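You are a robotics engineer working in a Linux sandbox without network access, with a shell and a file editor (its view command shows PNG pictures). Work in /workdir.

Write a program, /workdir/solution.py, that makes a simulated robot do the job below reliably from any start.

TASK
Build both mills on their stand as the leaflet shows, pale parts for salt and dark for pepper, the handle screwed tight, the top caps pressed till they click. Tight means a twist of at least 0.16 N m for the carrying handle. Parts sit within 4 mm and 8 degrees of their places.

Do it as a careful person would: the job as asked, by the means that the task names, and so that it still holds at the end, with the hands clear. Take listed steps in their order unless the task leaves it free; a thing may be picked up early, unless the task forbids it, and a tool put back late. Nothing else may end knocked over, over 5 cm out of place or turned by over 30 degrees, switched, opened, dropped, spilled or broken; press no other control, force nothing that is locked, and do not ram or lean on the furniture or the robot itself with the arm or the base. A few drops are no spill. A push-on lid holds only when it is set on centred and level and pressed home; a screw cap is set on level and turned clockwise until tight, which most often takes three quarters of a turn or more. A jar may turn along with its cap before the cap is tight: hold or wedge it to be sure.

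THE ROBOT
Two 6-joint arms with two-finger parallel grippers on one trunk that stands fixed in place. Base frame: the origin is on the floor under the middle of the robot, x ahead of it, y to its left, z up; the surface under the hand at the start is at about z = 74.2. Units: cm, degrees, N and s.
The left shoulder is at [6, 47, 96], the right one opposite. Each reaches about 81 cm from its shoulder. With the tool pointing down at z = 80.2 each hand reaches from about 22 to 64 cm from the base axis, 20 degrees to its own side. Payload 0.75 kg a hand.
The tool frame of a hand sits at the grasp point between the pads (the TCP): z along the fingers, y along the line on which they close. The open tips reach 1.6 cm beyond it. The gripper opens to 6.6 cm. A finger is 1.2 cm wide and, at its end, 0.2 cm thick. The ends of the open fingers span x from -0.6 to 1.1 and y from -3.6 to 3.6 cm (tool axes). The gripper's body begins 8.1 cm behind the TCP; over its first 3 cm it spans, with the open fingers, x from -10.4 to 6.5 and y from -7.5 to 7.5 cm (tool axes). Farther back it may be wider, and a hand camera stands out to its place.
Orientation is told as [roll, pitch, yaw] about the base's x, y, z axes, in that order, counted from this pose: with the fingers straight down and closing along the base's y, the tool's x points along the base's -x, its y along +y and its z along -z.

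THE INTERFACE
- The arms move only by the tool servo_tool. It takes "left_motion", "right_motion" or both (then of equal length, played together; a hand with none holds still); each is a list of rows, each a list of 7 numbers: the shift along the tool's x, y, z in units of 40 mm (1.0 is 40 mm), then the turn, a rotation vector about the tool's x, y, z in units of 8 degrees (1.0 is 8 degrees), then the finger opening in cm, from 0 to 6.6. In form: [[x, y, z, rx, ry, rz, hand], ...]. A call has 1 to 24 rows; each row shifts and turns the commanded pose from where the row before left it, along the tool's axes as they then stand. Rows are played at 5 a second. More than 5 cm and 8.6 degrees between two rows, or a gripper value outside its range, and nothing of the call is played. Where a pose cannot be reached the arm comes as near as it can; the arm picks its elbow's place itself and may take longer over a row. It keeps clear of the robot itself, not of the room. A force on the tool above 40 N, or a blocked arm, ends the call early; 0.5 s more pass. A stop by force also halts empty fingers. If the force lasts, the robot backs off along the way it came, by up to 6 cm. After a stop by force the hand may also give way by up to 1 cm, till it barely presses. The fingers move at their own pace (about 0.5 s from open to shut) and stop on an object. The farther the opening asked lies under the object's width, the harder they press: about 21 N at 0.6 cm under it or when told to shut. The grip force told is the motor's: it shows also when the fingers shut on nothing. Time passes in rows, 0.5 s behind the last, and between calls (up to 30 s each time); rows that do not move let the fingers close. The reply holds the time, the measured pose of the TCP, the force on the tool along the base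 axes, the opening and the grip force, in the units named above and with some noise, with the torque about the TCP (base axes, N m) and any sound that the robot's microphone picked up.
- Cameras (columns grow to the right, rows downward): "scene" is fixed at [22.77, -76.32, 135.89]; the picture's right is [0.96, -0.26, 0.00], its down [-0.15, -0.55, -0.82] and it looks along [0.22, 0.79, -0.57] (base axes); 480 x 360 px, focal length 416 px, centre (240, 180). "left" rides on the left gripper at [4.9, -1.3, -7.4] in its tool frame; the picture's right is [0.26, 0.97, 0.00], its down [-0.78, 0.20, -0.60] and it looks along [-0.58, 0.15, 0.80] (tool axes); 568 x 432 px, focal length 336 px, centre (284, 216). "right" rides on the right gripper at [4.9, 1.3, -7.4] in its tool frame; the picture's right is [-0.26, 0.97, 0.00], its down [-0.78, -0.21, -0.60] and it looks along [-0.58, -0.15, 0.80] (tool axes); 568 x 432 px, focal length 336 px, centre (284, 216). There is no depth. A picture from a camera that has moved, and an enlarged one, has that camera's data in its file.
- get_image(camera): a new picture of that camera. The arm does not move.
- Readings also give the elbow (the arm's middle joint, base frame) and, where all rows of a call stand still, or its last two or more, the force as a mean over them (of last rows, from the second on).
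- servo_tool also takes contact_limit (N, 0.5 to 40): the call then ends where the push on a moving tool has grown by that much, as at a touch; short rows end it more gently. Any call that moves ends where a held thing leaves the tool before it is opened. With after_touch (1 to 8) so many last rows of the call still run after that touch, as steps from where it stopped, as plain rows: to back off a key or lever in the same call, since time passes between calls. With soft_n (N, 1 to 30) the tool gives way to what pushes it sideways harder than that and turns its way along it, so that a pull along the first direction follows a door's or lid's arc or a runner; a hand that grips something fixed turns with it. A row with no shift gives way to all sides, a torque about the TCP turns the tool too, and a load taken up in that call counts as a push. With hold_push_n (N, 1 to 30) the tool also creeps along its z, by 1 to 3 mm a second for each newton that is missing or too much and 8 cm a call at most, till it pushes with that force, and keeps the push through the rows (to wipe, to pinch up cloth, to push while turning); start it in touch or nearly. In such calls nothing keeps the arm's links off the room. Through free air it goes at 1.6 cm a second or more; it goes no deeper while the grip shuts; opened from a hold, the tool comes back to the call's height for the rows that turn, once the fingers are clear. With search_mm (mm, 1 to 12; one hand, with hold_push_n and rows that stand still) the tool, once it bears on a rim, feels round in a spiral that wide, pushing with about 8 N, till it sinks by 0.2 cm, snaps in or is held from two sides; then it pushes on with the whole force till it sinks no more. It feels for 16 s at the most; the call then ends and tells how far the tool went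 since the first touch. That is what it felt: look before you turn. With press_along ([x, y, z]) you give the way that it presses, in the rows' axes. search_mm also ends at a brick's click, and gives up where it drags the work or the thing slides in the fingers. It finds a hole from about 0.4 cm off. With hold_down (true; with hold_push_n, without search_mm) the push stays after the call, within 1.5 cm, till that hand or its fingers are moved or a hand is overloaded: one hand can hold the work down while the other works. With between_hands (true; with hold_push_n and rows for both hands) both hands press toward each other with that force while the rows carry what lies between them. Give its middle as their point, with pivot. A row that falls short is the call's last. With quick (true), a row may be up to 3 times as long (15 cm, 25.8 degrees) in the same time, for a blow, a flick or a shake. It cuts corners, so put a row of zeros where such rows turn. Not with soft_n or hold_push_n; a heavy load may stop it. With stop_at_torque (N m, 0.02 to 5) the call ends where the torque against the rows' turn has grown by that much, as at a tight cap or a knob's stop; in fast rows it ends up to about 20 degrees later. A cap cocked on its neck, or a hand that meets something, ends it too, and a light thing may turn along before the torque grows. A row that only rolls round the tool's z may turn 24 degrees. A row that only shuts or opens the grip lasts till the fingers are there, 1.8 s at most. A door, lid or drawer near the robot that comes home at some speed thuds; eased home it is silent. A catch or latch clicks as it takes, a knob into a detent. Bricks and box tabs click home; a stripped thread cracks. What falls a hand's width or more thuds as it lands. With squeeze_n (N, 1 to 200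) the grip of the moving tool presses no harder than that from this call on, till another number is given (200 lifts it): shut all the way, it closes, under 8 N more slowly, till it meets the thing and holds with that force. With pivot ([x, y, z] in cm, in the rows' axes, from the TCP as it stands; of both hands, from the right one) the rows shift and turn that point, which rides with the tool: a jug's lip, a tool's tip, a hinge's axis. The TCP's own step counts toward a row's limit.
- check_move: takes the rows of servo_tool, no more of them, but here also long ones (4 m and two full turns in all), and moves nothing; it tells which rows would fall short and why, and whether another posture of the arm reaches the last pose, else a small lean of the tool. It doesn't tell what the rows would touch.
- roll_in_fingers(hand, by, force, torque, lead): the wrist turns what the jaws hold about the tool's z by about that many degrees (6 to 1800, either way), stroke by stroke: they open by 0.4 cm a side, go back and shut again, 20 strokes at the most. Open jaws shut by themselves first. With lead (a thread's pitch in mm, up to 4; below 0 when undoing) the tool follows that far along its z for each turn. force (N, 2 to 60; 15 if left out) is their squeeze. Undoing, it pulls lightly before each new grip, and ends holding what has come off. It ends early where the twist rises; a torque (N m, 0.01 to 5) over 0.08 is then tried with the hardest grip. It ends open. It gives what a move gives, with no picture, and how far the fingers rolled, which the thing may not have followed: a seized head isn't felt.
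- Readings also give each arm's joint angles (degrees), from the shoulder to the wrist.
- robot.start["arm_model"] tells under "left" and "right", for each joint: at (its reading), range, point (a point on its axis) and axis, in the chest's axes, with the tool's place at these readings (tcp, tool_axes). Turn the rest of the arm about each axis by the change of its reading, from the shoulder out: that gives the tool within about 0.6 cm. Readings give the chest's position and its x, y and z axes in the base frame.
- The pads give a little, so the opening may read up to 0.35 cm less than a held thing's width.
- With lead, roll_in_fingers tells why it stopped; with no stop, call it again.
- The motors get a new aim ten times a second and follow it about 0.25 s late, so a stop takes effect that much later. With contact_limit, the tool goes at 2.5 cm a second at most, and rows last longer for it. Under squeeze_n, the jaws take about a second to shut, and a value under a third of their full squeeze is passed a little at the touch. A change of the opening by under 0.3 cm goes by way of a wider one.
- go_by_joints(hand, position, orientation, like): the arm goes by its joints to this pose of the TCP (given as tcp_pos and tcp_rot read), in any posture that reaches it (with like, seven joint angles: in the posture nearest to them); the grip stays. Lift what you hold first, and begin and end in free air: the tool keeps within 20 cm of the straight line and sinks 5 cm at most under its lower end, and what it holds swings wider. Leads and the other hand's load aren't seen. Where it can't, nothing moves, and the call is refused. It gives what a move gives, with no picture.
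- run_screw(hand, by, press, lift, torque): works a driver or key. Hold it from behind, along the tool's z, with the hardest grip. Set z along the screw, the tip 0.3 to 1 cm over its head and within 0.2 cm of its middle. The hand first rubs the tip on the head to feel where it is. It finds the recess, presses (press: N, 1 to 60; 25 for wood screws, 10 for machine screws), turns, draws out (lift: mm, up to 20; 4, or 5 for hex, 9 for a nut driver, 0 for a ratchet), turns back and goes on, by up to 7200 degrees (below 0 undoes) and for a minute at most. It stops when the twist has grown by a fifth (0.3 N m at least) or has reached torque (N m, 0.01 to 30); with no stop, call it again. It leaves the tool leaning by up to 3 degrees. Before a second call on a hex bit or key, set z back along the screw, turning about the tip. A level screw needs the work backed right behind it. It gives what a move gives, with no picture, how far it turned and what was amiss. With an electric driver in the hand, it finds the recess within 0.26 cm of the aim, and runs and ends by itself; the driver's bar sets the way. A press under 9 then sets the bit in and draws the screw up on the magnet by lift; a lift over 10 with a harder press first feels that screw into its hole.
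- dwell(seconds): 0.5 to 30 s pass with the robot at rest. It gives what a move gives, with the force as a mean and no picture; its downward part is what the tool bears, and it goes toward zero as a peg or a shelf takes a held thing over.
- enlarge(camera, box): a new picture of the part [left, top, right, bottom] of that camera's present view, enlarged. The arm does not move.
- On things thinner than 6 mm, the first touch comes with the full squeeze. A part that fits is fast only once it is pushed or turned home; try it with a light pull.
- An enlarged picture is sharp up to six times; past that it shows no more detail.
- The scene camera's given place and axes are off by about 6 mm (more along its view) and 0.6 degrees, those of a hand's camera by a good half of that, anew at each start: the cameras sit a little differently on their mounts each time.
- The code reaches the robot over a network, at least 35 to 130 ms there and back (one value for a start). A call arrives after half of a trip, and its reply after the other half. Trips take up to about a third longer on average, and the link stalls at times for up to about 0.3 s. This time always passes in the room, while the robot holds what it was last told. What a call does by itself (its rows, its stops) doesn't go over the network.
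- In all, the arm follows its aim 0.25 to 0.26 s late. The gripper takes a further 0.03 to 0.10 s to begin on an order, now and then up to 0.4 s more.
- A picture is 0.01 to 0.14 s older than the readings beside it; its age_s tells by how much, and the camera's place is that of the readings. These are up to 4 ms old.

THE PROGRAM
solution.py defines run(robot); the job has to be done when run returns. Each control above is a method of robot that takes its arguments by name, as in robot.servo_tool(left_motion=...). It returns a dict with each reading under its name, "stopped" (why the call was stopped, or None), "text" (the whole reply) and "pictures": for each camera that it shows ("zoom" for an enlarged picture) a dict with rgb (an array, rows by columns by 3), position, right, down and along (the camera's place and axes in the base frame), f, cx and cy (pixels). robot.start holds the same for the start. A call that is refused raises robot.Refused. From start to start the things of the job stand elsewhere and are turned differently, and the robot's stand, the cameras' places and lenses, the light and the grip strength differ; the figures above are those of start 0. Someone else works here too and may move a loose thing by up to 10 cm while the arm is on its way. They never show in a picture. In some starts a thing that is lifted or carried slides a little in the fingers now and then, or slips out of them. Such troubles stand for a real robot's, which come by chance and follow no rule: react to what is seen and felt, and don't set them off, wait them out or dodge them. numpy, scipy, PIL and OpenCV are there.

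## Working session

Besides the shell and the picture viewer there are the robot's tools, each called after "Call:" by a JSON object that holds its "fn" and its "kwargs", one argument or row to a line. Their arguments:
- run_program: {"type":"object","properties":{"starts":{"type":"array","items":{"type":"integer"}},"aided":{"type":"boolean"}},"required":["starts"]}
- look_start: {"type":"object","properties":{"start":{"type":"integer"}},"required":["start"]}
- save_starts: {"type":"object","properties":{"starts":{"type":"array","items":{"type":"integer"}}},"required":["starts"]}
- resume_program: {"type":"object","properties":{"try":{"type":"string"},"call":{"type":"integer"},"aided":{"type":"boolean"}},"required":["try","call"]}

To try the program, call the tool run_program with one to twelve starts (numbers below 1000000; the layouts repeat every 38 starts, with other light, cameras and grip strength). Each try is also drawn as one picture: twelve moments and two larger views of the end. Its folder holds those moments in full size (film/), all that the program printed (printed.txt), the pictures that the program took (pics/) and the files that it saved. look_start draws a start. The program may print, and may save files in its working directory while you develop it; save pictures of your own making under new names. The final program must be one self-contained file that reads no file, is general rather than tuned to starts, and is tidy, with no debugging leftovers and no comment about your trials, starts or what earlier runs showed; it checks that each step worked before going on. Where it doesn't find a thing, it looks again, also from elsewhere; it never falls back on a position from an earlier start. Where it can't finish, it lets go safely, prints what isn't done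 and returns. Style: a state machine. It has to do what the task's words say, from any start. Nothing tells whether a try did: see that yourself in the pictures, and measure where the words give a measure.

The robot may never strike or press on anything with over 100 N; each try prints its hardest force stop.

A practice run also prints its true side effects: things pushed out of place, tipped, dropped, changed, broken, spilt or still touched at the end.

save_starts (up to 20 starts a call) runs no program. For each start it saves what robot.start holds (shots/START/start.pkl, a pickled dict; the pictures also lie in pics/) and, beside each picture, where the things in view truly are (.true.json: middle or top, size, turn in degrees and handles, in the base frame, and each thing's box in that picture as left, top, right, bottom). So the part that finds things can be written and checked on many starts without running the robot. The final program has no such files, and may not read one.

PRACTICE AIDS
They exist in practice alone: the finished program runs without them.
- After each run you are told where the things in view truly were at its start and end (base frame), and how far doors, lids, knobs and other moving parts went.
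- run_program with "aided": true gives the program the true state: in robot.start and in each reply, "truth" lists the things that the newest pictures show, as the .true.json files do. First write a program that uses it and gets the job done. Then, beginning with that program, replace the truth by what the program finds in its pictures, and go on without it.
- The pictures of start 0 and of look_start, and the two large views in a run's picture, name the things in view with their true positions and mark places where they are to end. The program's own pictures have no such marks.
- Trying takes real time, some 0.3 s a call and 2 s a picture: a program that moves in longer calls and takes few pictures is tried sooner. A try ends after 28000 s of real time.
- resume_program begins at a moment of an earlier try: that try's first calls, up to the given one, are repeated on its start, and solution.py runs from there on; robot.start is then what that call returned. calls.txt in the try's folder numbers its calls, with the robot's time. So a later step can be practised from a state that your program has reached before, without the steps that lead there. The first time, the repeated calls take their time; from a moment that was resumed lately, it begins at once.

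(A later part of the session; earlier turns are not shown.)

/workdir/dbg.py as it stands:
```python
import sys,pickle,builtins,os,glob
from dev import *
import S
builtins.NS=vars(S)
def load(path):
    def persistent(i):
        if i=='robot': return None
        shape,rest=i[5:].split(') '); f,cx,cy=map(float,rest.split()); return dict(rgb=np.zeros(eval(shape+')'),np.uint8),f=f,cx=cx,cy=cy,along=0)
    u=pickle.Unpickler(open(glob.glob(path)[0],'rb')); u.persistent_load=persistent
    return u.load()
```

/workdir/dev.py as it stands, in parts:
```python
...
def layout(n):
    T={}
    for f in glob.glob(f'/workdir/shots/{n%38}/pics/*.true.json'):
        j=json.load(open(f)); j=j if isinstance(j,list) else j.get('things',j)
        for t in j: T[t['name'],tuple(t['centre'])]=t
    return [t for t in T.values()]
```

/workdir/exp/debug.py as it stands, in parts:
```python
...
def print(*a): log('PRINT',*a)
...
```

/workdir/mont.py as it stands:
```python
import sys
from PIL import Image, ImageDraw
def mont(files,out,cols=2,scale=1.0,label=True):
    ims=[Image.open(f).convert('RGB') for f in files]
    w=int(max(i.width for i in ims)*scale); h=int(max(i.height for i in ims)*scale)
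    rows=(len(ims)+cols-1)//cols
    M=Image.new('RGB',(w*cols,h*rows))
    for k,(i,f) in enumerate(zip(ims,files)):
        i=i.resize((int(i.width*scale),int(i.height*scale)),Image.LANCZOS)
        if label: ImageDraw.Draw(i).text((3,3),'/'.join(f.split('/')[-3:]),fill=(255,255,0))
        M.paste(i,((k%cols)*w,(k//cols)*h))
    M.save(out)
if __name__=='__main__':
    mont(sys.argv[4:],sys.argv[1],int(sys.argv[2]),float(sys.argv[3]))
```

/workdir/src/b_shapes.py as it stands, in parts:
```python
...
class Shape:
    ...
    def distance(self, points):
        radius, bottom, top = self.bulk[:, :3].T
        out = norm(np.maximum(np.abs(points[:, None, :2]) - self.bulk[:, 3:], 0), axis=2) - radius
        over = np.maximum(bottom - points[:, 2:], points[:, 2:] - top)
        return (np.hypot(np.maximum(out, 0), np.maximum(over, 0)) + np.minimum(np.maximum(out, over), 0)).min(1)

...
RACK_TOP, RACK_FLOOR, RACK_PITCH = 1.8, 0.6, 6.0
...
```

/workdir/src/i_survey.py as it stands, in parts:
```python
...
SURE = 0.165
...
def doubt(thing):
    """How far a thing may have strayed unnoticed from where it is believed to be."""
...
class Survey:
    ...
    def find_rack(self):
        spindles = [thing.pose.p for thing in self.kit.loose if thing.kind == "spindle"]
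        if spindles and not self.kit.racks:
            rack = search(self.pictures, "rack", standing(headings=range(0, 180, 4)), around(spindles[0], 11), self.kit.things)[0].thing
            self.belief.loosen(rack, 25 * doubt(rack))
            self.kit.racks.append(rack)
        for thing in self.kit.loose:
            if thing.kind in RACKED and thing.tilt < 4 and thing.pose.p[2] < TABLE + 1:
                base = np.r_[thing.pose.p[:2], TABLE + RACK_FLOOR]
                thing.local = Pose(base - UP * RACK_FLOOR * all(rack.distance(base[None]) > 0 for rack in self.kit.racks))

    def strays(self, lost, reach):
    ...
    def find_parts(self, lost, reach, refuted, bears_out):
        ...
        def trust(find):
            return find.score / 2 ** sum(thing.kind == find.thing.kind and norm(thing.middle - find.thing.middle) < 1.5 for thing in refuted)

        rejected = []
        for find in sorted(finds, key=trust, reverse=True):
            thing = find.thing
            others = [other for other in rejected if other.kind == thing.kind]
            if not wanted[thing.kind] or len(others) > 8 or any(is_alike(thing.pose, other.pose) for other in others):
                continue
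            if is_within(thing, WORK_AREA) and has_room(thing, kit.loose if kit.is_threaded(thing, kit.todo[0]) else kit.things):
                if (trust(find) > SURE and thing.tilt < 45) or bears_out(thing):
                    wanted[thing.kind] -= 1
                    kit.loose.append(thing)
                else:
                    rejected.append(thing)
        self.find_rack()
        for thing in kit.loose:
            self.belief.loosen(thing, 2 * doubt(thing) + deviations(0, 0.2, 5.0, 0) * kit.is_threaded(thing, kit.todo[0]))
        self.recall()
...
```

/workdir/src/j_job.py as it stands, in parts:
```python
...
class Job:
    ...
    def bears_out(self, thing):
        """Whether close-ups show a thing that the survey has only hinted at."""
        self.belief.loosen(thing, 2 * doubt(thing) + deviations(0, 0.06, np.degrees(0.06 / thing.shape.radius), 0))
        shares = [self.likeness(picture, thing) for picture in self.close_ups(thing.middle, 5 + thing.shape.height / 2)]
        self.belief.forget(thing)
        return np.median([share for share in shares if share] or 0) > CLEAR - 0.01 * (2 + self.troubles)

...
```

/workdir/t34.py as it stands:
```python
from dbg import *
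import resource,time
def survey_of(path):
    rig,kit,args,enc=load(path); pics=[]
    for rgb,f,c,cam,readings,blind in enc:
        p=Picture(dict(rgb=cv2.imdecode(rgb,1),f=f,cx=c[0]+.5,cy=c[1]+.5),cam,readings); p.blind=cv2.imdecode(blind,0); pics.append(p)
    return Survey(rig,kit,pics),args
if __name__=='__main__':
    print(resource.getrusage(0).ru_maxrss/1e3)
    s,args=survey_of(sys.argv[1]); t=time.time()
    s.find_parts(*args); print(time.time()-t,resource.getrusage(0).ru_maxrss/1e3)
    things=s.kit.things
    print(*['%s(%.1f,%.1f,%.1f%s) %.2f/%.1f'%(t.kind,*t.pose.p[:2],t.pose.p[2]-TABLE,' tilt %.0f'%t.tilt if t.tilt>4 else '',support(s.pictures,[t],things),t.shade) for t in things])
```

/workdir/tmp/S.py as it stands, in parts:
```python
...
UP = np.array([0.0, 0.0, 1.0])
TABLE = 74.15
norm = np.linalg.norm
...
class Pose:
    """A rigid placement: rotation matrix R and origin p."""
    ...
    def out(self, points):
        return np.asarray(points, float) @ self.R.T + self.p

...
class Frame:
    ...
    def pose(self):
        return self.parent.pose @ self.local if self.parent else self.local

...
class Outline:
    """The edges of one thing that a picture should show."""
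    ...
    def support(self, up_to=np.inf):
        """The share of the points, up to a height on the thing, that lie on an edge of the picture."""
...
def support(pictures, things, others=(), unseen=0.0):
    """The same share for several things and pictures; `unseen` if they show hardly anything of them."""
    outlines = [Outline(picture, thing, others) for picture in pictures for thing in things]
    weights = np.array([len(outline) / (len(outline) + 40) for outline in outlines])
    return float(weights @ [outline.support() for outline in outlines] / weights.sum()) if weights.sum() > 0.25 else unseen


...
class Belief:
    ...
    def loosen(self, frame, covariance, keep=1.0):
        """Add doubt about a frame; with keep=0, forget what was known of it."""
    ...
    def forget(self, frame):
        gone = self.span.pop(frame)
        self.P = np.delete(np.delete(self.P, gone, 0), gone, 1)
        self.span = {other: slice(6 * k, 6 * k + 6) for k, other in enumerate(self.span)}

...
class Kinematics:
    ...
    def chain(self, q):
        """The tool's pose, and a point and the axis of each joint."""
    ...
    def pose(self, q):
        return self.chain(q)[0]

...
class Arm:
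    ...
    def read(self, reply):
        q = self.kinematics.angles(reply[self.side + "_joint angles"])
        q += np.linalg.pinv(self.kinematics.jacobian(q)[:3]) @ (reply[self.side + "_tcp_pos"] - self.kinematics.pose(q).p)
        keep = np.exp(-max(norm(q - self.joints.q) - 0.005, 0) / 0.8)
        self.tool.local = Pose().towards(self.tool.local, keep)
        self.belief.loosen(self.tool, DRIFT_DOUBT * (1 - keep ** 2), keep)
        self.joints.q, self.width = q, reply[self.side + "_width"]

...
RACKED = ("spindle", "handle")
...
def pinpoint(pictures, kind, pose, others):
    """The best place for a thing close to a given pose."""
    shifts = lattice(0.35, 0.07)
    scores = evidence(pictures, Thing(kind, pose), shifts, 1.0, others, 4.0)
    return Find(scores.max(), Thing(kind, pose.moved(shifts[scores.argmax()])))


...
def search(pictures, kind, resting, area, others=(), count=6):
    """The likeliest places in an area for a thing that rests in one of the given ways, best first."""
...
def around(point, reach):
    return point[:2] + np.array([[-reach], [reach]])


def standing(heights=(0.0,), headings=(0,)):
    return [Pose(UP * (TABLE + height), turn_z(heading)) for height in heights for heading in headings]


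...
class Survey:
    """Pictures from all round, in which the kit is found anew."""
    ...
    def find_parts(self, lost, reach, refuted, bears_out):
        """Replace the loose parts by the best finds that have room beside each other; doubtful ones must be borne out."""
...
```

```bash
cd /workdir; for d in runs/034_*; do echo "== $d"; grep "PRINT\|!!\|END\|BEARS" $d/out.txt | cut -c1-200; done
```

```text
== runs/034_start27
   BEARS 42 foot [33.08 -0.42 74.15] tilt 0 [0.   0.61 0.61 0.61 0.61 0.67 0.65] True
   BEARS 57 spindle [61.35  5.95 74.75] tilt 0 [0.68 0.65 0.68 0.75 0.72 0.64 0.73] True
   !! 546 servo_tool stopped in row 9 (left hand): the held thing left the tool; the commanded pose is now the measured one None
PRINT Trouble in 'carry': stopped in row 9 (left hand): the held thing left the tool; the commanded pose is now the measured one
   !! 845 servo_tool stopped in row 10 (left hand): the held thing left the tool; the commanded pose is now the measured one None
PRINT Trouble in 'carry': stopped in row 10 (left hand): the held thing left the tool; the commanded pose is now the measured one
   !! 974 servo_tool None snap
   !! 1012 servo_tool None snap
PRINT Both mills are built, the handle is tight and the caps are home.
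END 1024 0 07:49:23
== runs/034_start35
   BEARS 41 spindle [61.28  2.97 74.75] tilt 0 [0.71 0.67 0.67 0.72 0.71 0.66 0.7 ] True
PRINT Trouble in 'approach': the foot is not seen where it should be
   !! 935 servo_tool None snap
   !! 975 servo_tool None snap
PRINT Both mills are built, the handle is tight and the caps are home.
END 987 0 07:46:20
== runs/034_start41
   BEARS 41 spring [ 64.81 -10.98  74.15] tilt 0 [0.68 0.7  0.69 0.65 0.7  0.68 0.61] True
PRINT Trouble in 'grasp': the fingers shut to 0.0 cm on the spring
   BEARS 680 spring [ 36.1  -13.36  74.85] tilt 90 [0.58 0.67 0.69 0.75 0.77 0.66 0.66] True
   BEARS 695 spring [ 65.12 -11.09  74.15] tilt 0 [0.66 0.7  0.7  0.71 0.69 0.65 0.65] True
PRINT Trouble in 'inspect': the spring is not home
   !! 1197 servo_tool None snap
   !! 1226 servo_tool None snap
PRINT Both mills are built, the handle is tight and the caps are home.
END 1239 0 07:55:20
== runs/034_start44
   BEARS 42 barrel [54.52 22.45 74.15] tilt 0 [0.62 0.56 0.51 0.62 0.67] True
PRINT Trouble in 'approach': the foot is not seen where it should be
   BEARS 383 barrel [54.62 22.41 74.1 ] tilt 1 [0.71 0.57 0.66 0.62 0.67] True
   !! 947 servo_tool None snap
   !! 979 servo_tool None snap
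PRINT Both mills are built, the handle is tight and the caps are home.
END 991 0 07:47:06
== runs/034_start46
   BEARS 41 barrel [58.45 12.12 74.15] tilt 0 [0.69 0.63 0.76 0.72 0.58 0.57 0.59] True
   BEARS 56 barrel [ 61.52 -30.72  74.15] tilt 0 [0.73 0.65 0.67 0.6 ] True
   BEARS 64 spindle [60.84 -4.02 74.75] tilt 0 [0.67 0.69 0.69 0.71 0.68 0.61 0.63] True
   !! 888 servo_tool None snap
   !! 925 servo_tool None snap
PRINT Both mills are built, the handle is tight and the caps are home.
END 938 0 07:44:23
== runs/034_start52
   BEARS 43 spring [29.64  2.07 74.15] tilt 0 [0.67 0.68 0.67 0.65 0.66 0.66 0.68] True
PRINT Trouble in 'approach': the spindle is not seen where it should be
   BEARS 469 spindle [62.41 -0.65 74.75] tilt 0 [0.54 0.65 0.68 0.7  0.   0.59 0.6 ] True
   BEARS 484 spring [ 62.85 -14.66  74.15] tilt 0 [0.31 0.35 0.21 0.3  0.27 0.31] False
   BEARS 497 spring [ 35.05 -33.16  74.15] tilt 0 [0.   0.33 0.35 0.35 0.38] False
PRINT Trouble in 'choose': no spring is found
   BEARS 644 spring [ 57.62 -31.32  74.15] tilt 0 [0.23 0.27 0.27 0.24] False
   BEARS 652 spring [ 48.24 -31.32  74.15] tilt 0 [0.29 0.36 0.27 0.29 0.24] False
   BEARS 663 spring [ 35.18 -32.82  74.15] tilt 0 [0.   0.4  0.36 0.39 0.38] False
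PRINT Trouble in 'choose': no spring is found
   BEARS 716 spring [ 35.25 -32.75  74.15] tilt 0 [0.   0.39 0.37 0.37 0.38] False
   BEARS 727 spring [ 21.31 -11.88  74.15] tilt 0 [0.   0.08 0.25 0.17 0.06 0.11 0.07] False
   BEARS 742 spring [ 57.1  -38.57  74.15] tilt 0 [0.18 0.26 0.17 0.2 ] False
PRINT Trouble in 'choose': no spring is found
   BEARS 791 spring [69.84 42.62 74.15] tilt 0 [0.13 0.01 0.05 0.01] False
   BEARS 799 spring [ 35.05 -32.38  74.15] tilt 0 [0.   0.26 0.37 0.37 0.38] False
PRINT Trouble in 'choose': no spring is found
   BEARS 852 spring [ 62.62 -14.66  74.15] tilt 0 [0.33 0.36 0.39 0.3  0.27 0.31] False
   BEARS 865 spring [ 35.18 -32.82  74.15] tilt 0 [0.   0.39 0.37 0.37 0.37] False
   BEARS 876 spring [ 48.24 -31.25  74.15] tilt 0 [0.29 0.36 0.25 0.26 0.28] False
PRINT Trouble in 'choose': no spring is found
   BEARS 928 spring [ 35.32 -32.68  74.15] tilt 0 [0.   0.4  0.37 0.39 0.38] False
PRINT Trouble in 'choose': no spring is found
   BEARS 981 spring [ 72.68 -14.06  74.15] tilt 0 [0.47 0.41 0.39 0.54 0.24] False
   BEARS 992 spring [ 35.25 -32.82  74.15] tilt 0 [0.   0.39 0.35 0.37 0.37] False
PRINT Trouble in 'choose': no spring is found
PRINT Not done: pepper spring, salt ring, pepper ring, salt barrel, pepper barrel, salt collar, pepper collar, salt head, pepper head, salt cap, pepper cap
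END 1004 11 07:48:37
== runs/034_start56
   BEARS 45 spindle [60.55  0.12 74.75] tilt 0 [0.66 0.68 0.61 0.67 0.62 0.53 0.68] True
   BEARS 60 spring [66.38 15.71 74.15] tilt 0 [0.66 0.65 0.68 0.6  0.49] True
PRINT Trouble in 'approach': the foot is not seen where it should be
   BEARS 398 spring [66.55 15.73 74.1 ] tilt 0 [0.67 0.64 0.68 0.58 0.49] True
   !! 969 servo_tool None snap
   !! 996 servo_tool None snap
PRINT Both mills are built, the handle is tight and the caps are home.
END 1010 0 07:46:21
== runs/034_start59
   BEARS 41 barrel [61.28 20.05 74.15] tilt 0 [0.74 0.71 0.71 0.73 0.72] True
PRINT Trouble in 'approach': the collar is not seen where it should be
   !! 962 servo_tool None snap
   !! 988 servo_tool None snap
PRINT Both mills are built, the handle is tight and the caps are home.
END 1003 0 07:46:46
```

```bash
cd /workdir; grep -n "FOUND\|PRINT\|plan\|BEARS" runs/034_start52/out.txt | cut -c1-700 | head -24; python3 - <<'EOF'
from dbg import *
print([(t['name'],t['centre']) for t in layout(14) if 'spring' in t['name'] or 'cap' in t['name']])
EOF
```

```text
31:   BEARS 43 spring [29.64  2.07 74.15] tilt 0 [0.67 0.68 0.67 0.65 0.66 0.66 0.68] True
32:   FOUND 43 stand(49.7,-3.1,-0.0) 0.78/0.0 rack(30.6,2.1,-0.1) 0.37/0.0 head(49.6,14.3,0.0) 0.81/4.9 head(50.6,-25.2,0.0) 0.84/4.3 cap(39.8,-10.2,0.1) 0.78/4.9 collar(40.1,16.7,0.0) 0.72/4.9 collar(42.0,-21.9,-0.0) 0.73/4.9 ring(34.4,-19.0,0.0) 0.72/4.0 cap(52.8,-19.0,-0.0) 0.75/4.9 spring(40.5,-31.9,0.0) 0.69/5.0 handle(61.9,-12.5,0.0) 0.56/4.4 ring(31.3,17.2,0.1) 0.64/5.2 foot(37.0,2.1,-0.1) 0.57/4.8 spindle(26.2,1.4,0.7) 0.47/5.1 barrel(59.6,-21.7,-0.0) 0.68/5.0 barrel(59.4,15.1,-0.0) 0.72/5.0 foot(32.2,-8.7,-0.0) 0.62/4.8 spindle(62.2,-6.5,0.3) 0.66/3.9 spring(29.7,2.2,-0.0) 0.63/4.9
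34:   plan right handle [ 61.85 -12.5   74.16] lean 35 heading 32  []
323:   plan left foot [37.05  2.1  74.05] lean 20 heading -25  []
356:   plan right foot [32.17 -8.75 74.12] lean 30 heading 86  []
387:   plan left spindle [26.24  1.43 74.77] lean 30 heading -66  []
392:PRINT Trouble in 'approach': the spindle is not seen where it should be
422:   BEARS 469 spindle [62.41 -0.65 74.75] tilt 0 [0.54 0.65 0.68 0.7  0.   0.59 0.6 ] True
430:   BEARS 484 spring [ 62.85 -14.66  74.15] tilt 0 [0.31 0.35 0.21 0.3  0.27 0.31] False
437:   BEARS 497 spring [ 35.05 -33.16  74.15] tilt 0 [0.   0.33 0.35 0.35 0.38] False
438:   FOUND 469 stand(49.9,-3.2,-0.0) 0.80/0.0 rack(30.6,2.1,-0.1) 0.06/0.0 handle(50.7,-3.2,2.4) 0.76/4.4 foot(50.7,4.2,1.6) 0.59/4.8 foot(50.7,-10.5,1.6) 0.59/4.8 head(50.6,-25.2,0.0) 0.84/4.4 head(49.6,14.3,0.0) 0.79/5.0 cap(39.8,-10.3,0.0) 0.81/4.9 collar(42.0,-21.9,-0.0) 0.73/4.9 collar(40.2,16.7,-0.0) 0.73/5.0 ring(34.4,-19.0,0.0) 0.72/4.0 ring(31.3,17.2,0.0) 0.66/5.2 cap(52.8,-19.1,0.0) 0.77/4.9 spring(40.5,-31.9,0.0) 0.68/5.0 barrel(59.6,-21.7,-0.0) 0.71/5.0 barrel(59.4,15.0,-0.0) 0.70/5.0 spindle(62.0,-6.7,0.4) 0.65/4.0 spindle(62.5,-0.6,0.3) 0.61/5.2
440:   plan left spindle [62.5  -0.64 74.44] lean 60 heading -60  []
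472:   plan right spindle [62.   -6.66 74.52] lean 40 heading 56  []
503:   plan right spring [ 40.53 -31.89  74.18] lean 50 heading -26  []
543:PRINT Trouble in 'choose': no spring is found
570:   BEARS 644 spring [ 57.62 -31.32  74.15] tilt 0 [0.23 0.27 0.27 0.24] False
577:   BEARS 652 spring [ 48.24 -31.32  74.15] tilt 0 [0.29 0.36 0.27 0.29 0.24] False
584:   BEARS 663 spring [ 35.18 -32.82  74.15] tilt 0 [0.   0.4  0.36 0.39 0.38] False
585:   FOUND 644 stand(49.9,-3.2,-0.0) 0.79/0.0 rack(30.7,2.1,-0.1) 0.06/0.0 handle(50.7,-3.1,2.4) 0.74/4.4 foot(50.6,4.3,1.6) 0.58/4.8 foot(50.8,-10.5,1.6) 0.55/4.8 spindle(50.6,4.3,2.1) 0.73/5.2 spindle(50.9,-10.5,1.9) 0.74/4.0 spring(50.7,4.4,4.3) 0.57/5.0 head(50.7,-25.2,0.0) 0.84/4.4 head(49.6,14.3,0.0) 0.78/5.0 cap(39.8,-10.2,0.0) 0.80/4.8 collar(42.0,-21.9,-0.0) 0.73/4.9 collar(40.2,16.7,-0.0) 0.73/4.9 ring(34.4,-19.0,0.0) 0.71/4.0 ring(31.4,17.1,0.0) 0.66/5.3 cap(52.9,-19.1,-0.0) 0.75/4.9 barrel(59.7,-21.7,-0.0) 0.70/5.0 barrel(59.5,15.1,-0.0) 0.70/5.0
587:PRINT Trouble in 'choose': no spring is found
614:   BEARS 716 spring [ 35.25 -32.75  74.15] tilt 0 [0.   0.39 0.37 0.37 0.38] False
623:   BEARS 727 spring [ 21.31 -11.88  74.15] tilt 0 [0.   0.08 0.25 0.17 0.06 0.11 0.07] False
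628:   BEARS 742 spring [ 57.1  -38.57  74.15] tilt 0 [0.18 0.26 0.17 0.2 ] False
629:   FOUND 716 stand(50.0,-3.2,-0.0) 0.79/0.0 rack(30.7,2.1,-0.1) 0.06/0.0 handle(50.7,-3.1,2.4) 0.76/4.4 foot(50.6,4.3,1.6) 0.60/4.8 foot(50.8,-10.5,1.6) 0.56/4.8 spindle(50.6,4.4,2.1) 0.72/5.2 spindle(50.9,-10.5,1.9) 0.72/4.0 spring(50.7,4.4,4.3) 0.57/5.0 head(50.7,-25.2,0.1) 0.83/4.4 head(49.6,14.3,0.1) 0.81/5.0 cap(39.8,-10.2,0.0) 0.79/4.8 collar(40.2,16.7,-0.0) 0.72/4.9 collar(42.0,-21.9,-0.0) 0.71/4.8 ring(34.4,-19.0,0.0) 0.71/4.0 cap(52.9,-19.0,-0.0) 0.75/4.9 ring(31.4,17.1,0.0) 0.71/5.2 barrel(59.7,-21.7,-0.0) 0.71/5.0 barrel(59.5,15.1,-0.0) 0.69/5.0
[('mill spring', [30.2, 2.1, 75.1]), ('mill spring', [41.0, -31.9, 75.1])]
```

```bash
cd /workdir; ls runs/034_start52/ov | head -20; python3 mont.py m1.png 3 0.9 runs/034_start52/ov/0043_s00.jpg runs/034_start52/ov/0043_s01.jpg runs/034_start52/ov/0043_s02.jpg runs/034_start52/ov/0043_s04.jpg runs/034_start52/ov/0043_s08.jpg runs/034_start52/ov/0043_s05.jpg
```

```text
0043_s00.jpg
0043_s01.jpg
0043_s02.jpg
0043_s03.jpg
0043_s04.jpg
0043_s05.jpg
0043_s06.jpg
0043_s07.jpg
0043_s08.jpg
0043_s09.jpg
0043_s10.jpg
0043_s11.jpg
0043_s12.jpg
0043_s13.jpg
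0043_s14.jpg
0043_s15.jpg
0043_s16.jpg
0043_s17.jpg
0043_s18.jpg
0043_s19.jpg
```

View /workdir/m1.png

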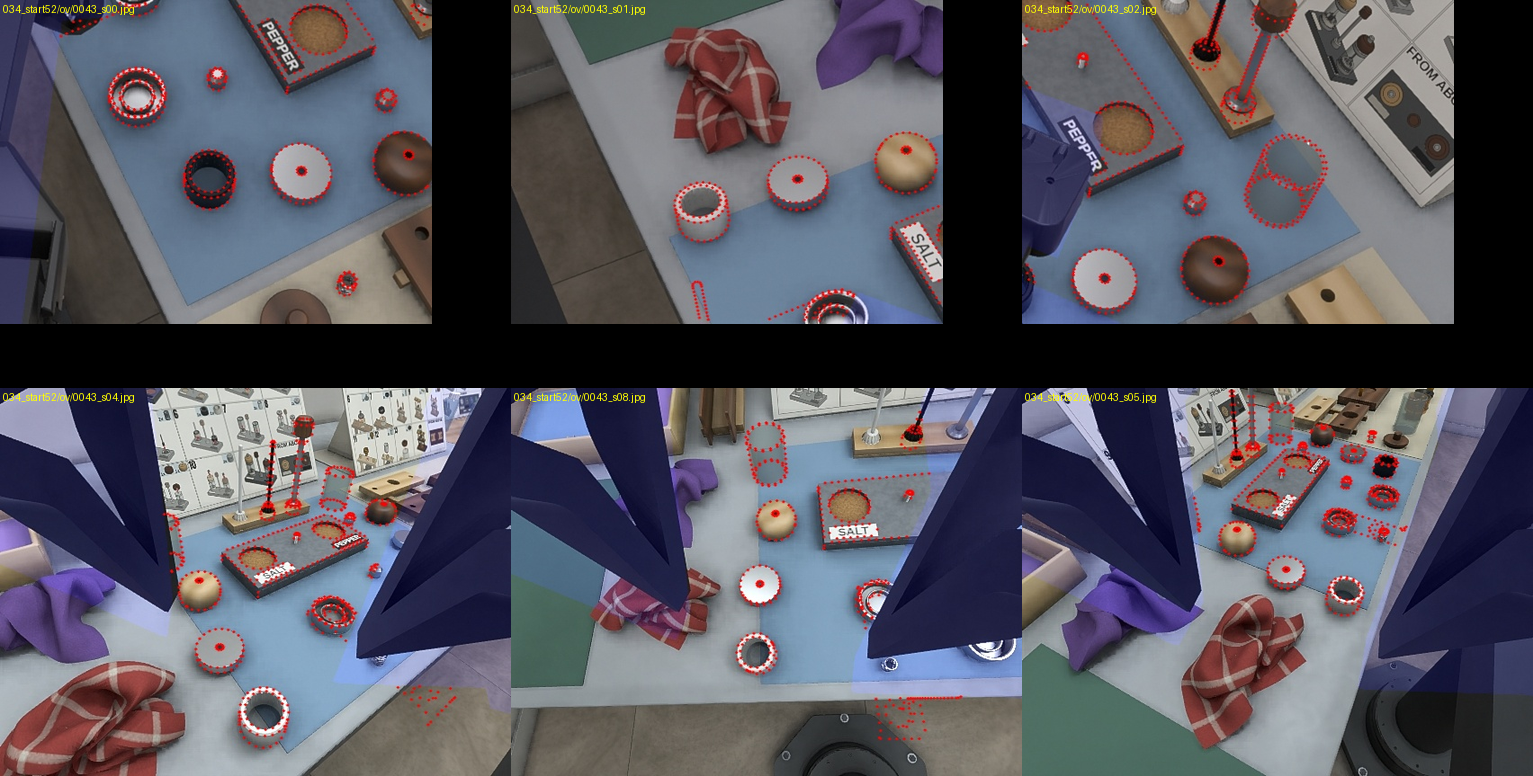

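```bash
cd /workdir; grep -h FOUND runs/03[34]_*/out.txt runs/029_*/out.txt | grep -o "rack([^)]*) [0-9.]*" | awk '{print $2}' | sort | tr '\n' ' '; echo; python3 - <<'EOF'
import glob,re
from collections import defaultdict
D=defaultdict(list)
for f in glob.glob('runs/03[34]_*/out.txt')+glob.glob('runs/029_*/out.txt'):
    for l in open(f):
        if 'FOUND' in l:
            for k,p,s in re.findall(r'(\w+)\(([^)]*)\) ([0-9.]+)',l):
                z=float(p.split(',')[2].split()[0])
                if z<1: D[k].append((float(s),f[5:16],p))
for k,v in D.items():
    v.sort(); print(k,len(v),v[:4],[x[0] for x in v[4:14]])
EOF
```

```text
0.05 0.05 0.06 0.06 0.06 0.07 0.07 0.29 0.37 0.40 0.42 0.43 0.50 0.54 0.56 0.62 0.62 0.63 0.63 0.64 0.64 0.64 0.64 0.64 0.64 0.65 0.65 0.67 0.69 0.70 0.70 0.71 0.71 0.71 0.71 0.72 0.72 0.73 0.74 0.74 0.74 0.74 0.75 0.75 0.75 0.75 0.76 0.76 0.76 0.76 0.77 0.77 0.77 0.77 0.77 0.77 0.77 0.78 0.78 0.78 0.78 0.79 0.79 0.79 0.79 0.80 0.80 0.80 0.80 0.80 0.80 0.80 0.80 0.80 0.80 0.81 0.81 0.81 0.81 0.82 0.82 0.82 0.82 0.82 0.82 0.83 0.83 0.83 0.83 0.83 0.83 0.83 0.83 0.86 
stand 94 [(0.42, '029_start14', '49.4,-17.8,0.1'), (0.44, '029_start14', '49.6,-17.9,0.1'), (0.46, '029_start14', '49.7,-17.9,0.1'), (0.46, '029_start14', '49.7,-17.9,0.1')] [0.47, 0.47, 0.51, 0.52, 0.53, 0.54, 0.55, 0.56, 0.71, 0.71]
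rack 94 [(0.05, '034_start52', '30.7,2.2,-0.1'), (0.05, '034_start52', '30.7,2.2,-0.1'), (0.06, '034_start52', '30.6,2.1,-0.1'), (0.06, '034_start52', '30.7,2.1,-0.1')] [0.06, 0.07, 0.07, 0.29, 0.37, 0.4, 0.42, 0.43, 0.5, 0.54]
head 137 [(0.72, '033_start22', '52.1,33.5,0.1'), (0.73, '034_start56', '53.2,17.7,0.1'), (0.74, '029_start8/', '51.2,6.3,0.2'), (0.74, '029_start8/', '51.2,6.3,0.2')] [0.74, 0.74, 0.74, 0.75, 0.75, 0.75, 0.75, 0.75, 0.76, 0.76]
cap 150 [(0.37, '033_start35', '35.7,-32.3,0.1'), (0.67, '034_start44', '52.4,2.3,0.0'), (0.7, '029_start16', '57.6,17.0,0.1'), (0.71, '033_start35', '40.0,20.5,-0.0')] [0.72, 0.72, 0.72, 0.72, 0.72, 0.73, 0.73, 0.73, 0.73, 0.73]
collar 137 [(0.66, '033_start27', '52.7,22.9,-0.0'), (0.67, '029_start8/', '42.3,-30.5,-0.1'), (0.67, '033_start27', '52.5,23.0,0.0'), (0.67, '034_start27', '52.4,22.9,-0.0')] [0.68, 0.68, 0.68, 0.69, 0.69, 0.69, 0.69, 0.69, 0.7, 0.7]
ring 122 [(0.45, '033_start24', '33.0,9.5,-0.0'), (0.62, '029_start13', '31.6,16.8,0.0'), (0.63, '029_start14', '31.1,17.3,0.0'), (0.63, '029_start16', '32.9,26.4,0.0')] [0.63, 0.63, 0.64, 0.64, 0.64, 0.64, 0.64, 0.64, 0.64, 0.65]
handle 33 [(0.37, '029_start14', '60.9,-11.8,0.5'), (0.4, '029_start14', '50.6,-17.1,-0.3 tilt 5'), (0.44, '029_start14', '50.7,-17.9,-0.3'), (0.56, '034_start52', '61.9,-12.5,0.0')] [0.76, 0.77, 0.77, 0.78, 0.78, 0.78, 0.78, 0.78, 0.78, 0.79]
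foot 79 [(0.51, '029_start13', '36.8,-12.1,-0.0'), (0.52, '029_start13', '31.7,2.6,-0.0'), (0.54, '029_start18', '38.1,-12.7,-0.1'), (0.54, '034_start56', '38.3,-12.9,-0.0')] [0.54, 0.55, 0.56, 0.56, 0.57, 0.57, 0.57, 0.57, 0.58, 0.58]
spring 102 [(0.53, '034_start56', '66.5,15.8,-0.0'), (0.53, '034_start56', '66.6,15.8,-0.1'), (0.56, '029_start18', '66.6,16.0,-0.0'), (0.57, '033_start32', '62.1,20.7,-0.1')] [0.57, 0.58, 0.59, 0.59, 0.59, 0.6, 0.6, 0.61, 0.61, 0.61]
barrel 124 [(0.58, '029_start8/', '58.8,12.1,0.0'), (0.59, '034_start44', '54.5,22.5,-0.0'), (0.6, '034_start44', '54.6,22.4,-0.1'), (0.61, '033_start46', '58.7,12.2,0.0')] [0.62, 0.63, 0.64, 0.64, 0.64, 0.65, 0.65, 0.65, 0.65, 0.65]
spindle 83 [(0.47, '034_start52', '26.2,1.4,0.7'), (0.51, '029_start14', '61.5,-5.9,0.6'), (0.61, '034_start52', '62.5,-0.6,0.3'), (0.63, '034_start44', '57.1,5.9,0.6')] [0.64, 0.65, 0.65, 0.66, 0.66, 0.66, 0.66, 0.66, 0.66, 0.66]
```

```bash
cd /workdir; grep FOUND runs/03[34]_*/out.txt runs/029_*/out.txt | grep "rack([^)]*) 0\.[2-5]" | cut -c1-150; ls t*.py | tail -30 | tr '\n' ' '; grep -l surveypics t*.py
```

```text
runs/033_start27/out.txt:   FOUND 494 stand(48.5,0.4,0.0) 0.76/0.0 rack(61.7,0.0,0.0) 0.56/0.0 handle(49.3,0.4,2.5) 0.76/4.5 foot(49.2,7.9,1.7) 0.59/4
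runs/034_start41/out.txt:   FOUND 680 stand(49.0,-5.9,0.1) 0.79/0.0 rack(59.5,-6.1,0.0) 0.40/0.0 handle(49.8,-5.9,2.5) 0.77/4.4 foot(49.9,1.4,1.7) 0.5
runs/034_start41/out.txt:   FOUND 848 stand(49.0,-5.9,0.1) 0.78/0.0 rack(59.5,-6.1,-0.0) 0.42/0.0 handle(49.8,-5.9,2.5) 0.77/4.4 foot(49.7,1.6,1.7) 0.
runs/034_start52/out.txt:   FOUND 43 stand(49.7,-3.1,-0.0) 0.78/0.0 rack(30.6,2.1,-0.1) 0.37/0.0 head(49.6,14.3,0.0) 0.81/4.9 head(50.6,-25.2,0.0) 0.8
runs/029_start13/out.txt:   FOUND 830 stand(48.5,-4.0,0.1) 0.72/0.0 rack(60.9,-3.3,-0.0) 0.43/0.0 handle(49.2,-3.9,2.5) 0.69/4.4 foot(48.7,3.4,1.7) 0.
runs/029_start13/out.txt:   FOUND 884 stand(48.5,-4.0,0.1) 0.73/0.0 rack(60.9,-3.3,-0.1) 0.50/0.0 handle(49.3,-3.9,2.5) 0.68/4.4 foot(48.8,3.4,1.6) 0.
runs/029_start13/out.txt:   FOUND 938 stand(48.5,-4.0,0.0) 0.73/0.0 rack(60.8,-3.3,-0.1) 0.54/0.0 handle(49.3,-3.9,2.5) 0.68/4.4 foot(48.8,3.4,1.6) 0.
runs/029_start34/out.txt:   FOUND 898 stand(50.6,-6.5,0.0) 0.76/0.0 rack(59.9,-6.7,0.0) 0.29/0.0 handle(51.4,-6.6,2.5) 0.72/4.4 foot(51.8,0.7,1.6) 0.6
t47.py t48.py t49.py t5.py t50.py t51.py t52.py t53.py t54.py t55.py t56.py t57.py t58.py t59.py t6.py t60.py t61.py t62.py t63.py t64.py t65.py t66.py t67.py t68.py t69.py t7.py t70.py t71.py t8.py t9.py t40.py
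t41.py
t68.py
t70.py
```

```bash
cd /workdir; cat t41.py; nproc; free -g | head -2
```

```text
from t34 import *
rng=np.random.default_rng(0)
for d in sorted(glob.glob('runs/026_*')+glob.glob('runs/023_*')):
    s,args=survey_of(d+'/ck/0040_surveypics.pkl'); j0=load(d+'/ck/0000_survey.pkl')[0]
    for a,b in zip(s.rig.arms,j0.arms):
        pal=np.max([p.rgb for p in s.taken_by(a.camera)],axis=0); prior=b.camera.local; saved=j0.belief.saved()
        pic=Picture(dict(s.rig.lenses[a.side],rgb=np.clip(pal,60,110)),b.camera); f=Thing('open fingers',Pose(),b.tool)
        j0.belief.fit([pic],[f],coarse=(20.,12.,6.)); good=b.camera.local; sup=Outline(pic,f).support(); bad=[]
        for k in range(25):
            j0.belief.restore(saved); e=rng.multivariate_normal(np.zeros(6),MOUNT_DOUBT*1.5**2); b.camera.local=good.moved(e)
            j0.belief.fit([pic],[f],coarse=(20.,12.,6.)); u=Outline(pic,f).support()
            if u<0.95: bad.append((round(u,2),(e*[1,1,1,57,57,57]).round(1)))
        print(d,a.side,good.minus(prior)*[1,1,1,57.3,57.3,57.3],'%.2f'%sup,np.percentile(pal.max(2)[pal.max(2)<75],[50,99]),(pal.min(2)[pal.max(2)>75]<110).mean().round(2),bad); j0.belief.restore(saved)
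2
               total        used        free      shared  buff/cache   available
Mem:               3           0           3           0           0           3
```

```bash
cd /workdir; cat t34.py | head -30; cat > t72.py <<'EOF'
from t34 import *
for f in sys.argv[1:]:
    s,args=survey_of(f); kit=s.kit; t0=time.time()
    n=int(f.split('_start')[1].split('/')[0])
    tr=[t for t in layout(n)]
    rej=[]
    def bo(thing):
        ok=any(t['name'].split()[-1]==thing.kind and norm((np.array(t['centre'])-thing.middle)[:2])<1.3 for t in tr)
        return ok
    old=S.Survey.find_rack
    def fr(self):
        for sp in [t for t in kit.loose if t.kind=='spindle']:
            r=search(self.pictures, "rack", standing(headings=range(0, 180, 4)), around(sp.pose.p, 11), self.kit.things)
            print('   spindle',sp.pose.p,'%.3f'%pinpoint(self.pictures,'spindle',sp.pose,kit.things).score,'sup %.2f'%support(self.pictures,[sp],kit.things),'base %.2f'%np.mean([o.support(3.5) for o in (Outline(p,sp,kit.things) for p in self.pictures) if len(o)>20]),'racks',[(round(x.score,3),x.thing.pose.p[:2]) for x in r[:2]])
        for r in kit.racks: print('   old',r.pose.p,'%.3f'%pinpoint(self.pictures,'rack',r.pose,kit.things).score)
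        old(self)
    S.Survey.find_rack=fr
    print(f)
    s.find_parts(*args,bo); S.Survey.find_rack=old
    print('   %.0fs'%(time.time()-t0))
EOF
timeout 570 python3 t72.py runs/034_start52/ck/00*_surveypics.pkl runs/034_start46/ck/00*_surveypics.pkl runs/034_start27/ck/00*_surveypics.pkl runs/034_start52/ck/04*_surveypics.pkl runs/034_start41/ck/0[68]*_surveypics.pkl
```

```text
from dbg import *
import resource,time
def survey_of(path):
    rig,kit,args,enc=load(path); pics=[]
    for rgb,f,c,cam,readings,blind in enc:
        p=Picture(dict(rgb=cv2.imdecode(rgb,1),f=f,cx=c[0]+.5,cy=c[1]+.5),cam,readings); p.blind=cv2.imdecode(blind,0); pics.append(p)
    return Survey(rig,kit,pics),args
if __name__=='__main__':
    print(resource.getrusage(0).ru_maxrss/1e3)
    s,args=survey_of(sys.argv[1]); t=time.time()
    s.find_parts(*args); print(time.time()-t,resource.getrusage(0).ru_maxrss/1e3)
    things=s.kit.things
    print(*['%s(%.1f,%.1f,%.1f%s) %.2f/%.1f'%(t.kind,*t.pose.p[:2],t.pose.p[2]-TABLE,' tilt %.0f'%t.tilt if t.tilt>4 else '',support(s.pictures,[t],things),t.shade) for t in things])
runs/034_start52/ck/0043_surveypics.pkl
   spindle [26.25  1.31 74.75] 0.179 sup 0.41 base 0.21 racks [(np.float64(0.038), array([30.66,  2.38])), (np.float64(0.031), array([30.87,  2.05]))]
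   spindle [62.11 -6.42 74.75] 0.193 sup 0.61 base 0.48 racks [(np.float64(0.274), array([62.07, -6.46])), (np.float64(0.134), array([ 61.63, -12.46]))]
   69s
runs/034_start46/ck/0041_surveypics.pkl
   spindle [ 60.24 -10.02  74.75] 0.187 sup 0.62 base 0.46 racks [(np.float64(0.328), array([ 60.2 , -10.06])), (np.float64(0.178), array([ 59.62, -15.97]))]
   spindle [60.84 -4.02 74.75] 0.163 sup 0.56 base 0.53 racks [(np.float64(0.333), array([ 60.22, -10.04])), (np.float64(0.178), array([ 59.62, -15.97]))]
   75s
runs/034_start27/ck/0042_surveypics.pkl
   spindle [61.42 -0.05 74.75] 0.191 sup 0.65 base 0.55 racks [(np.float64(0.292), array([61.31, -0.  ])), (np.float64(0.198), array([61.47, -6.  ]))]
   spindle [61.35  5.95 74.75] 0.150 sup 0.60 base 0.53 racks [(np.float64(0.304), array([61.31, -0.07])), (np.float64(0.199), array([61.47, -6.  ]))]
   74s
runs/034_start52/ck/0469_surveypics.pkl
   spindle [61.95 -6.72 74.75] 0.182 sup 0.64 base 0.53 racks [(np.float64(0.325), array([62.  , -6.67])), (np.float64(0.2), array([ 61.4, -12.6]))]
   spindle [62.41 -0.65 74.75] 0.147 sup 0.56 base 0.56 racks [(np.float64(0.319), array([62.  , -6.69])), (np.float64(0.197), array([ 61.4, -12.6]))]
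   old [30.64  2.14 74.05] 0.011
   64s
runs/034_start41/ck/0680_surveypics.pkl
   old [59.46 -6.08 74.16] 0.320
   29s
runs/034_start41/ck/0848_surveypics.pkl
   old [59.47 -6.08 74.15] 0.311
   33s
```

```bash
cd /workdir; python3 - <<'EOF'
def sub(f,a,b):
    s=open(f).read(); assert s.count(a)==1,(f,a,s.count(a)); open(f,'w').write(s.replace(a,b))
sub('src/i_survey.py','''        spindles = [thing.pose.p for thing in self.kit.loose if thing.kind == "spindle"]
        if spindles and not self.kit.racks:
            rack = search(self.pictures, "rack", standing(headings=range(0, 180, 4)), around(spindles[0], 11), self.kit.things)[0].thing
            self.belief.loosen(rack, 25 * doubt(rack))
            self.kit.racks.append(rack)
        for thing in self.kit.loose:
            if thing.kind in RACKED and thing.tilt < 4 and thing.pose.p[2] < TABLE + 1:
                base = np.r_[thing.pose.p[:2], TABLE + RACK_FLOOR]
                thing.local = Pose(base - UP * RACK_FLOOR * all(rack.distance(base[None]) > 0 for rack in self.kit.racks))
''','''        """Look for the rack under each standing spindle and where it was before, and stand in it what is found there."""
        kit, resting = self.kit, standing(headings=range(0, 180, 4))
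        earlier, kit.racks = kit.racks, []
        for rack in earlier:
            self.belief.forget(rack)
        racked = [thing for thing in kit.loose if thing.kind in RACKED and thing.tilt < 4 and thing.pose.p[2] < TABLE + 1]
        finds = chain((search(self.pictures, "rack", resting, around(thing.pose.p, 11), kit.things)[0]
                       for thing in racked if thing.kind == "spindle"),
                      (pinpoint(self.pictures, "rack", rack.pose, kit.things) for rack in earlier))
        rack = next((find.thing for find in finds if find.score > 0.7 * SURE), None)
        if rack:
            self.belief.loosen(rack, 25 * doubt(rack))
            kit.racks.append(rack)
        for thing in racked:
            base = np.r_[thing.pose.p[:2], TABLE + RACK_FLOOR]
            thing.local = Pose(base - UP * RACK_FLOOR * all(rack.distance(base[None]) > 0 for rack in kit.racks))
''')
sub('src/i_survey.py','if (trust(find) > SURE and thing.tilt < 45) or bears_out(thing):','if (trust(find) > SURE and thing.tilt < 45 and thing.kind != "spindle") or bears_out(thing):')
EOF
grep -n "spring" runs/034_start41/out.txt | grep -v FOUND | cut -c1-220 | head -50
```

```text
31:   BEARS 41 spring [ 64.81 -10.98  74.15] tilt 0 [0.68 0.7  0.69 0.65 0.7  0.68 0.61] True
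34:   plan right handle [39.65  6.97 74.17] lean 35 heading 58  [('barrel', ('spring', 'salt'))]
285:   plan left foot [37.72 -2.02 74.09] lean 30 heading -57  [('barrel', ('spring', 'salt'))]
315:   plan right foot [ 50.39 -23.07  74.18] lean 30 heading -2  [('barrel', ('spring', 'salt'))]
346:   plan left spindle [59.88 -0.08 74.58] lean 45 heading -51  [('barrel', ('spring', 'salt'))]
383:   plan right spindle [59.43 -6.08 74.6 ] lean 55 heading 87  [('barrel', ('spring', 'salt'))]
424:459 choose ('spring', 'salt') t=692 real=983 cpu=88
425:   plan right barrel [ 59.58 -23.46  74.17] lean 35 heading 4 ASIDE [31.08 -4.87 74.15] [('barrel', ('spring', 'salt'))]
426:459 approach ('spring', 'salt') t=692 real=987 cpu=92
432:464 grasp ('spring', 'salt') t=707 real=998 cpu=92
436:468 carry ('spring', 'salt') t=713 real=1005 cpu=92
439:472 lower ('spring', 'salt') t=721 real=1018 cpu=93
443:475 release ('spring', 'salt') t=726 real=1023 cpu=93
445:478 inspect ('spring', 'salt') t=730 real=1027 cpu=93
447:480 choose ('spring', 'salt') t=730 real=1029 cpu=94
448:   plan right spring [37.8  -9.96 74.18] lean 25 heading 69 ASIDE [38.08 -8.87 74.15] [('spring', ('spring', 'salt'))]
449:480 approach ('spring', 'salt') t=730 real=1049 cpu=109
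451:   see 482 x1 0.69 r spring:0.71(56) moved [-0.01  0.   -0.  ] tilt 0.0 true [38.2, -9.7, 75.1] tilt 0 err [-0.4  -0.26  0.08]
453:   see 484 x1 0.65 r spring:0.65(74) moved [ 0.01 -0.04 -0.01] tilt 0.1 true [38.2, -9.7, 75.1] tilt 0 err [-0.39 -0.3   0.08]
454:484 grasp ('spring', 'salt') t=752 real=1068 cpu=110
458:488 carry ('spring', 'salt') t=758 real=1074 cpu=110
460:   see 491 x1 0.65 rl spring:0.76(57)/0.00(0) moved [ 0.1   0.26 -0.19] tilt 1.0 true [38.5, -8.5, 79.0] tilt 0 err [-0.31 -0.13 -0.22]
461:491 lower ('spring', 'salt') t=758 real=1078 cpu=111
464:493 release ('spring', 'salt') t=763 real=1083 cpu=111
466:496 inspect ('spring', 'salt') t=767 real=1086 cpu=111
467:   see 498 x1 0.65 rl spring:0.68(68)/0.00(0) moved [-0.02  0.05 -0.04] tilt 0.3 true [38.4, -8.6, 75.1] tilt 0 err [-0.35 -0.13 -0.11]
468:498 choose ('spring', 'salt') t=767 real=1088 cpu=111
469:   plan right spring [38.05 -8.73 73.99] lean 25 heading 70 ASIDE [38.08 -8.89 74.15] [('spring', ('spring', 'salt'))]
470:498 approach ('spring', 'salt') t=767 real=1105 cpu=127
472:   see 500 x1 0.71 r spring:0.73(56) moved [-0.03 -0.02  0.02] tilt 0.5 true [38.4, -8.6, 75.1] tilt 0 err [-0.38 -0.14 -0.09]
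474:   see 502 x1 0.69 r spring:0.70(74) moved [-0.   -0.03  0.04] tilt 0.6 true [38.4, -8.6, 75.1] tilt 0 err [-0.38 -0.17 -0.06]
475:502 grasp ('spring', 'salt') t=786 real=1120 cpu=128
480:507 carry ('spring', 'salt') t=793 real=1127 cpu=128
482:   see 510 x1 0.65 rl spring:0.66(52)/0.00(0) moved [ 0.03  0.2  -0.01] tilt 0.4 true [38.4, -8.4, 79.2] tilt 2 err [-0.26 -0.04 -0.23]
483:510 lower ('spring', 'salt') t=794 real=1130 cpu=128
486:512 release ('spring', 'salt') t=799 real=1135 cpu=128
488:515 inspect ('spring', 'salt') t=802 real=1139 cpu=128
489:   see 517 x1 0.65 rl spring:0.65(68)/0.00(0) moved [-0.04 -0.02 -0.07] tilt 0.1 true [38.2, -8.8, 75.1] tilt 0 err [-0.31 -0.04 -0.23]
490:517 choose ('spring', 'salt') t=802 real=1141 cpu=129
491:   plan right spring [37.89 -8.84 73.87] lean 25 heading 70 ASIDE [38.08 -8.89 74.15] [('spring', ('spring', 'salt'))]
492:517 approach ('spring', 'salt') t=802 real=1163 cpu=148
494:   see 519 x1 0.70 r spring:0.72(56) moved [-0.01  0.02 -0.01] tilt 0.2 true [38.2, -8.8, 75.1] tilt 0 err [-0.32 -0.02 -0.23]
496:   see 521 x1 0.66 r spring:0.66(73) moved [ 0.   -0.01 -0.04] tilt 0.5 true [38.2, -8.8, 75.1] tilt 0 err [-0.31 -0.02 -0.27]
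497:521 grasp ('spring', 'salt') t=825 real=1180 cpu=149
501:525 carry ('spring', 'salt') t=831 real=1186 cpu=149
503:   see 528 x1 0.65 rl spring:0.71(52)/0.00(0) moved [ 0.07  0.24 -0.02] tilt 1.2 true [38.3, -8.8, 79.3] tilt 0 err [-0.19  0.22 -0.37]
504:528 lower ('spring', 'salt') t=832 real=1190 cpu=149
507:530 release ('spring', 'salt') t=836 real=1195 cpu=149
509:533 inspect ('spring', 'salt') t=840 real=1199 cpu=149
510:   see 535 x1 0.65 rl spring:0.72(68)/0.00(0) moved [-0.05  0.11 -0.07] tilt 0.7 true [38.2, -9.1, 75.1] tilt 0 err [-0.22  0.18 -0.36]
```

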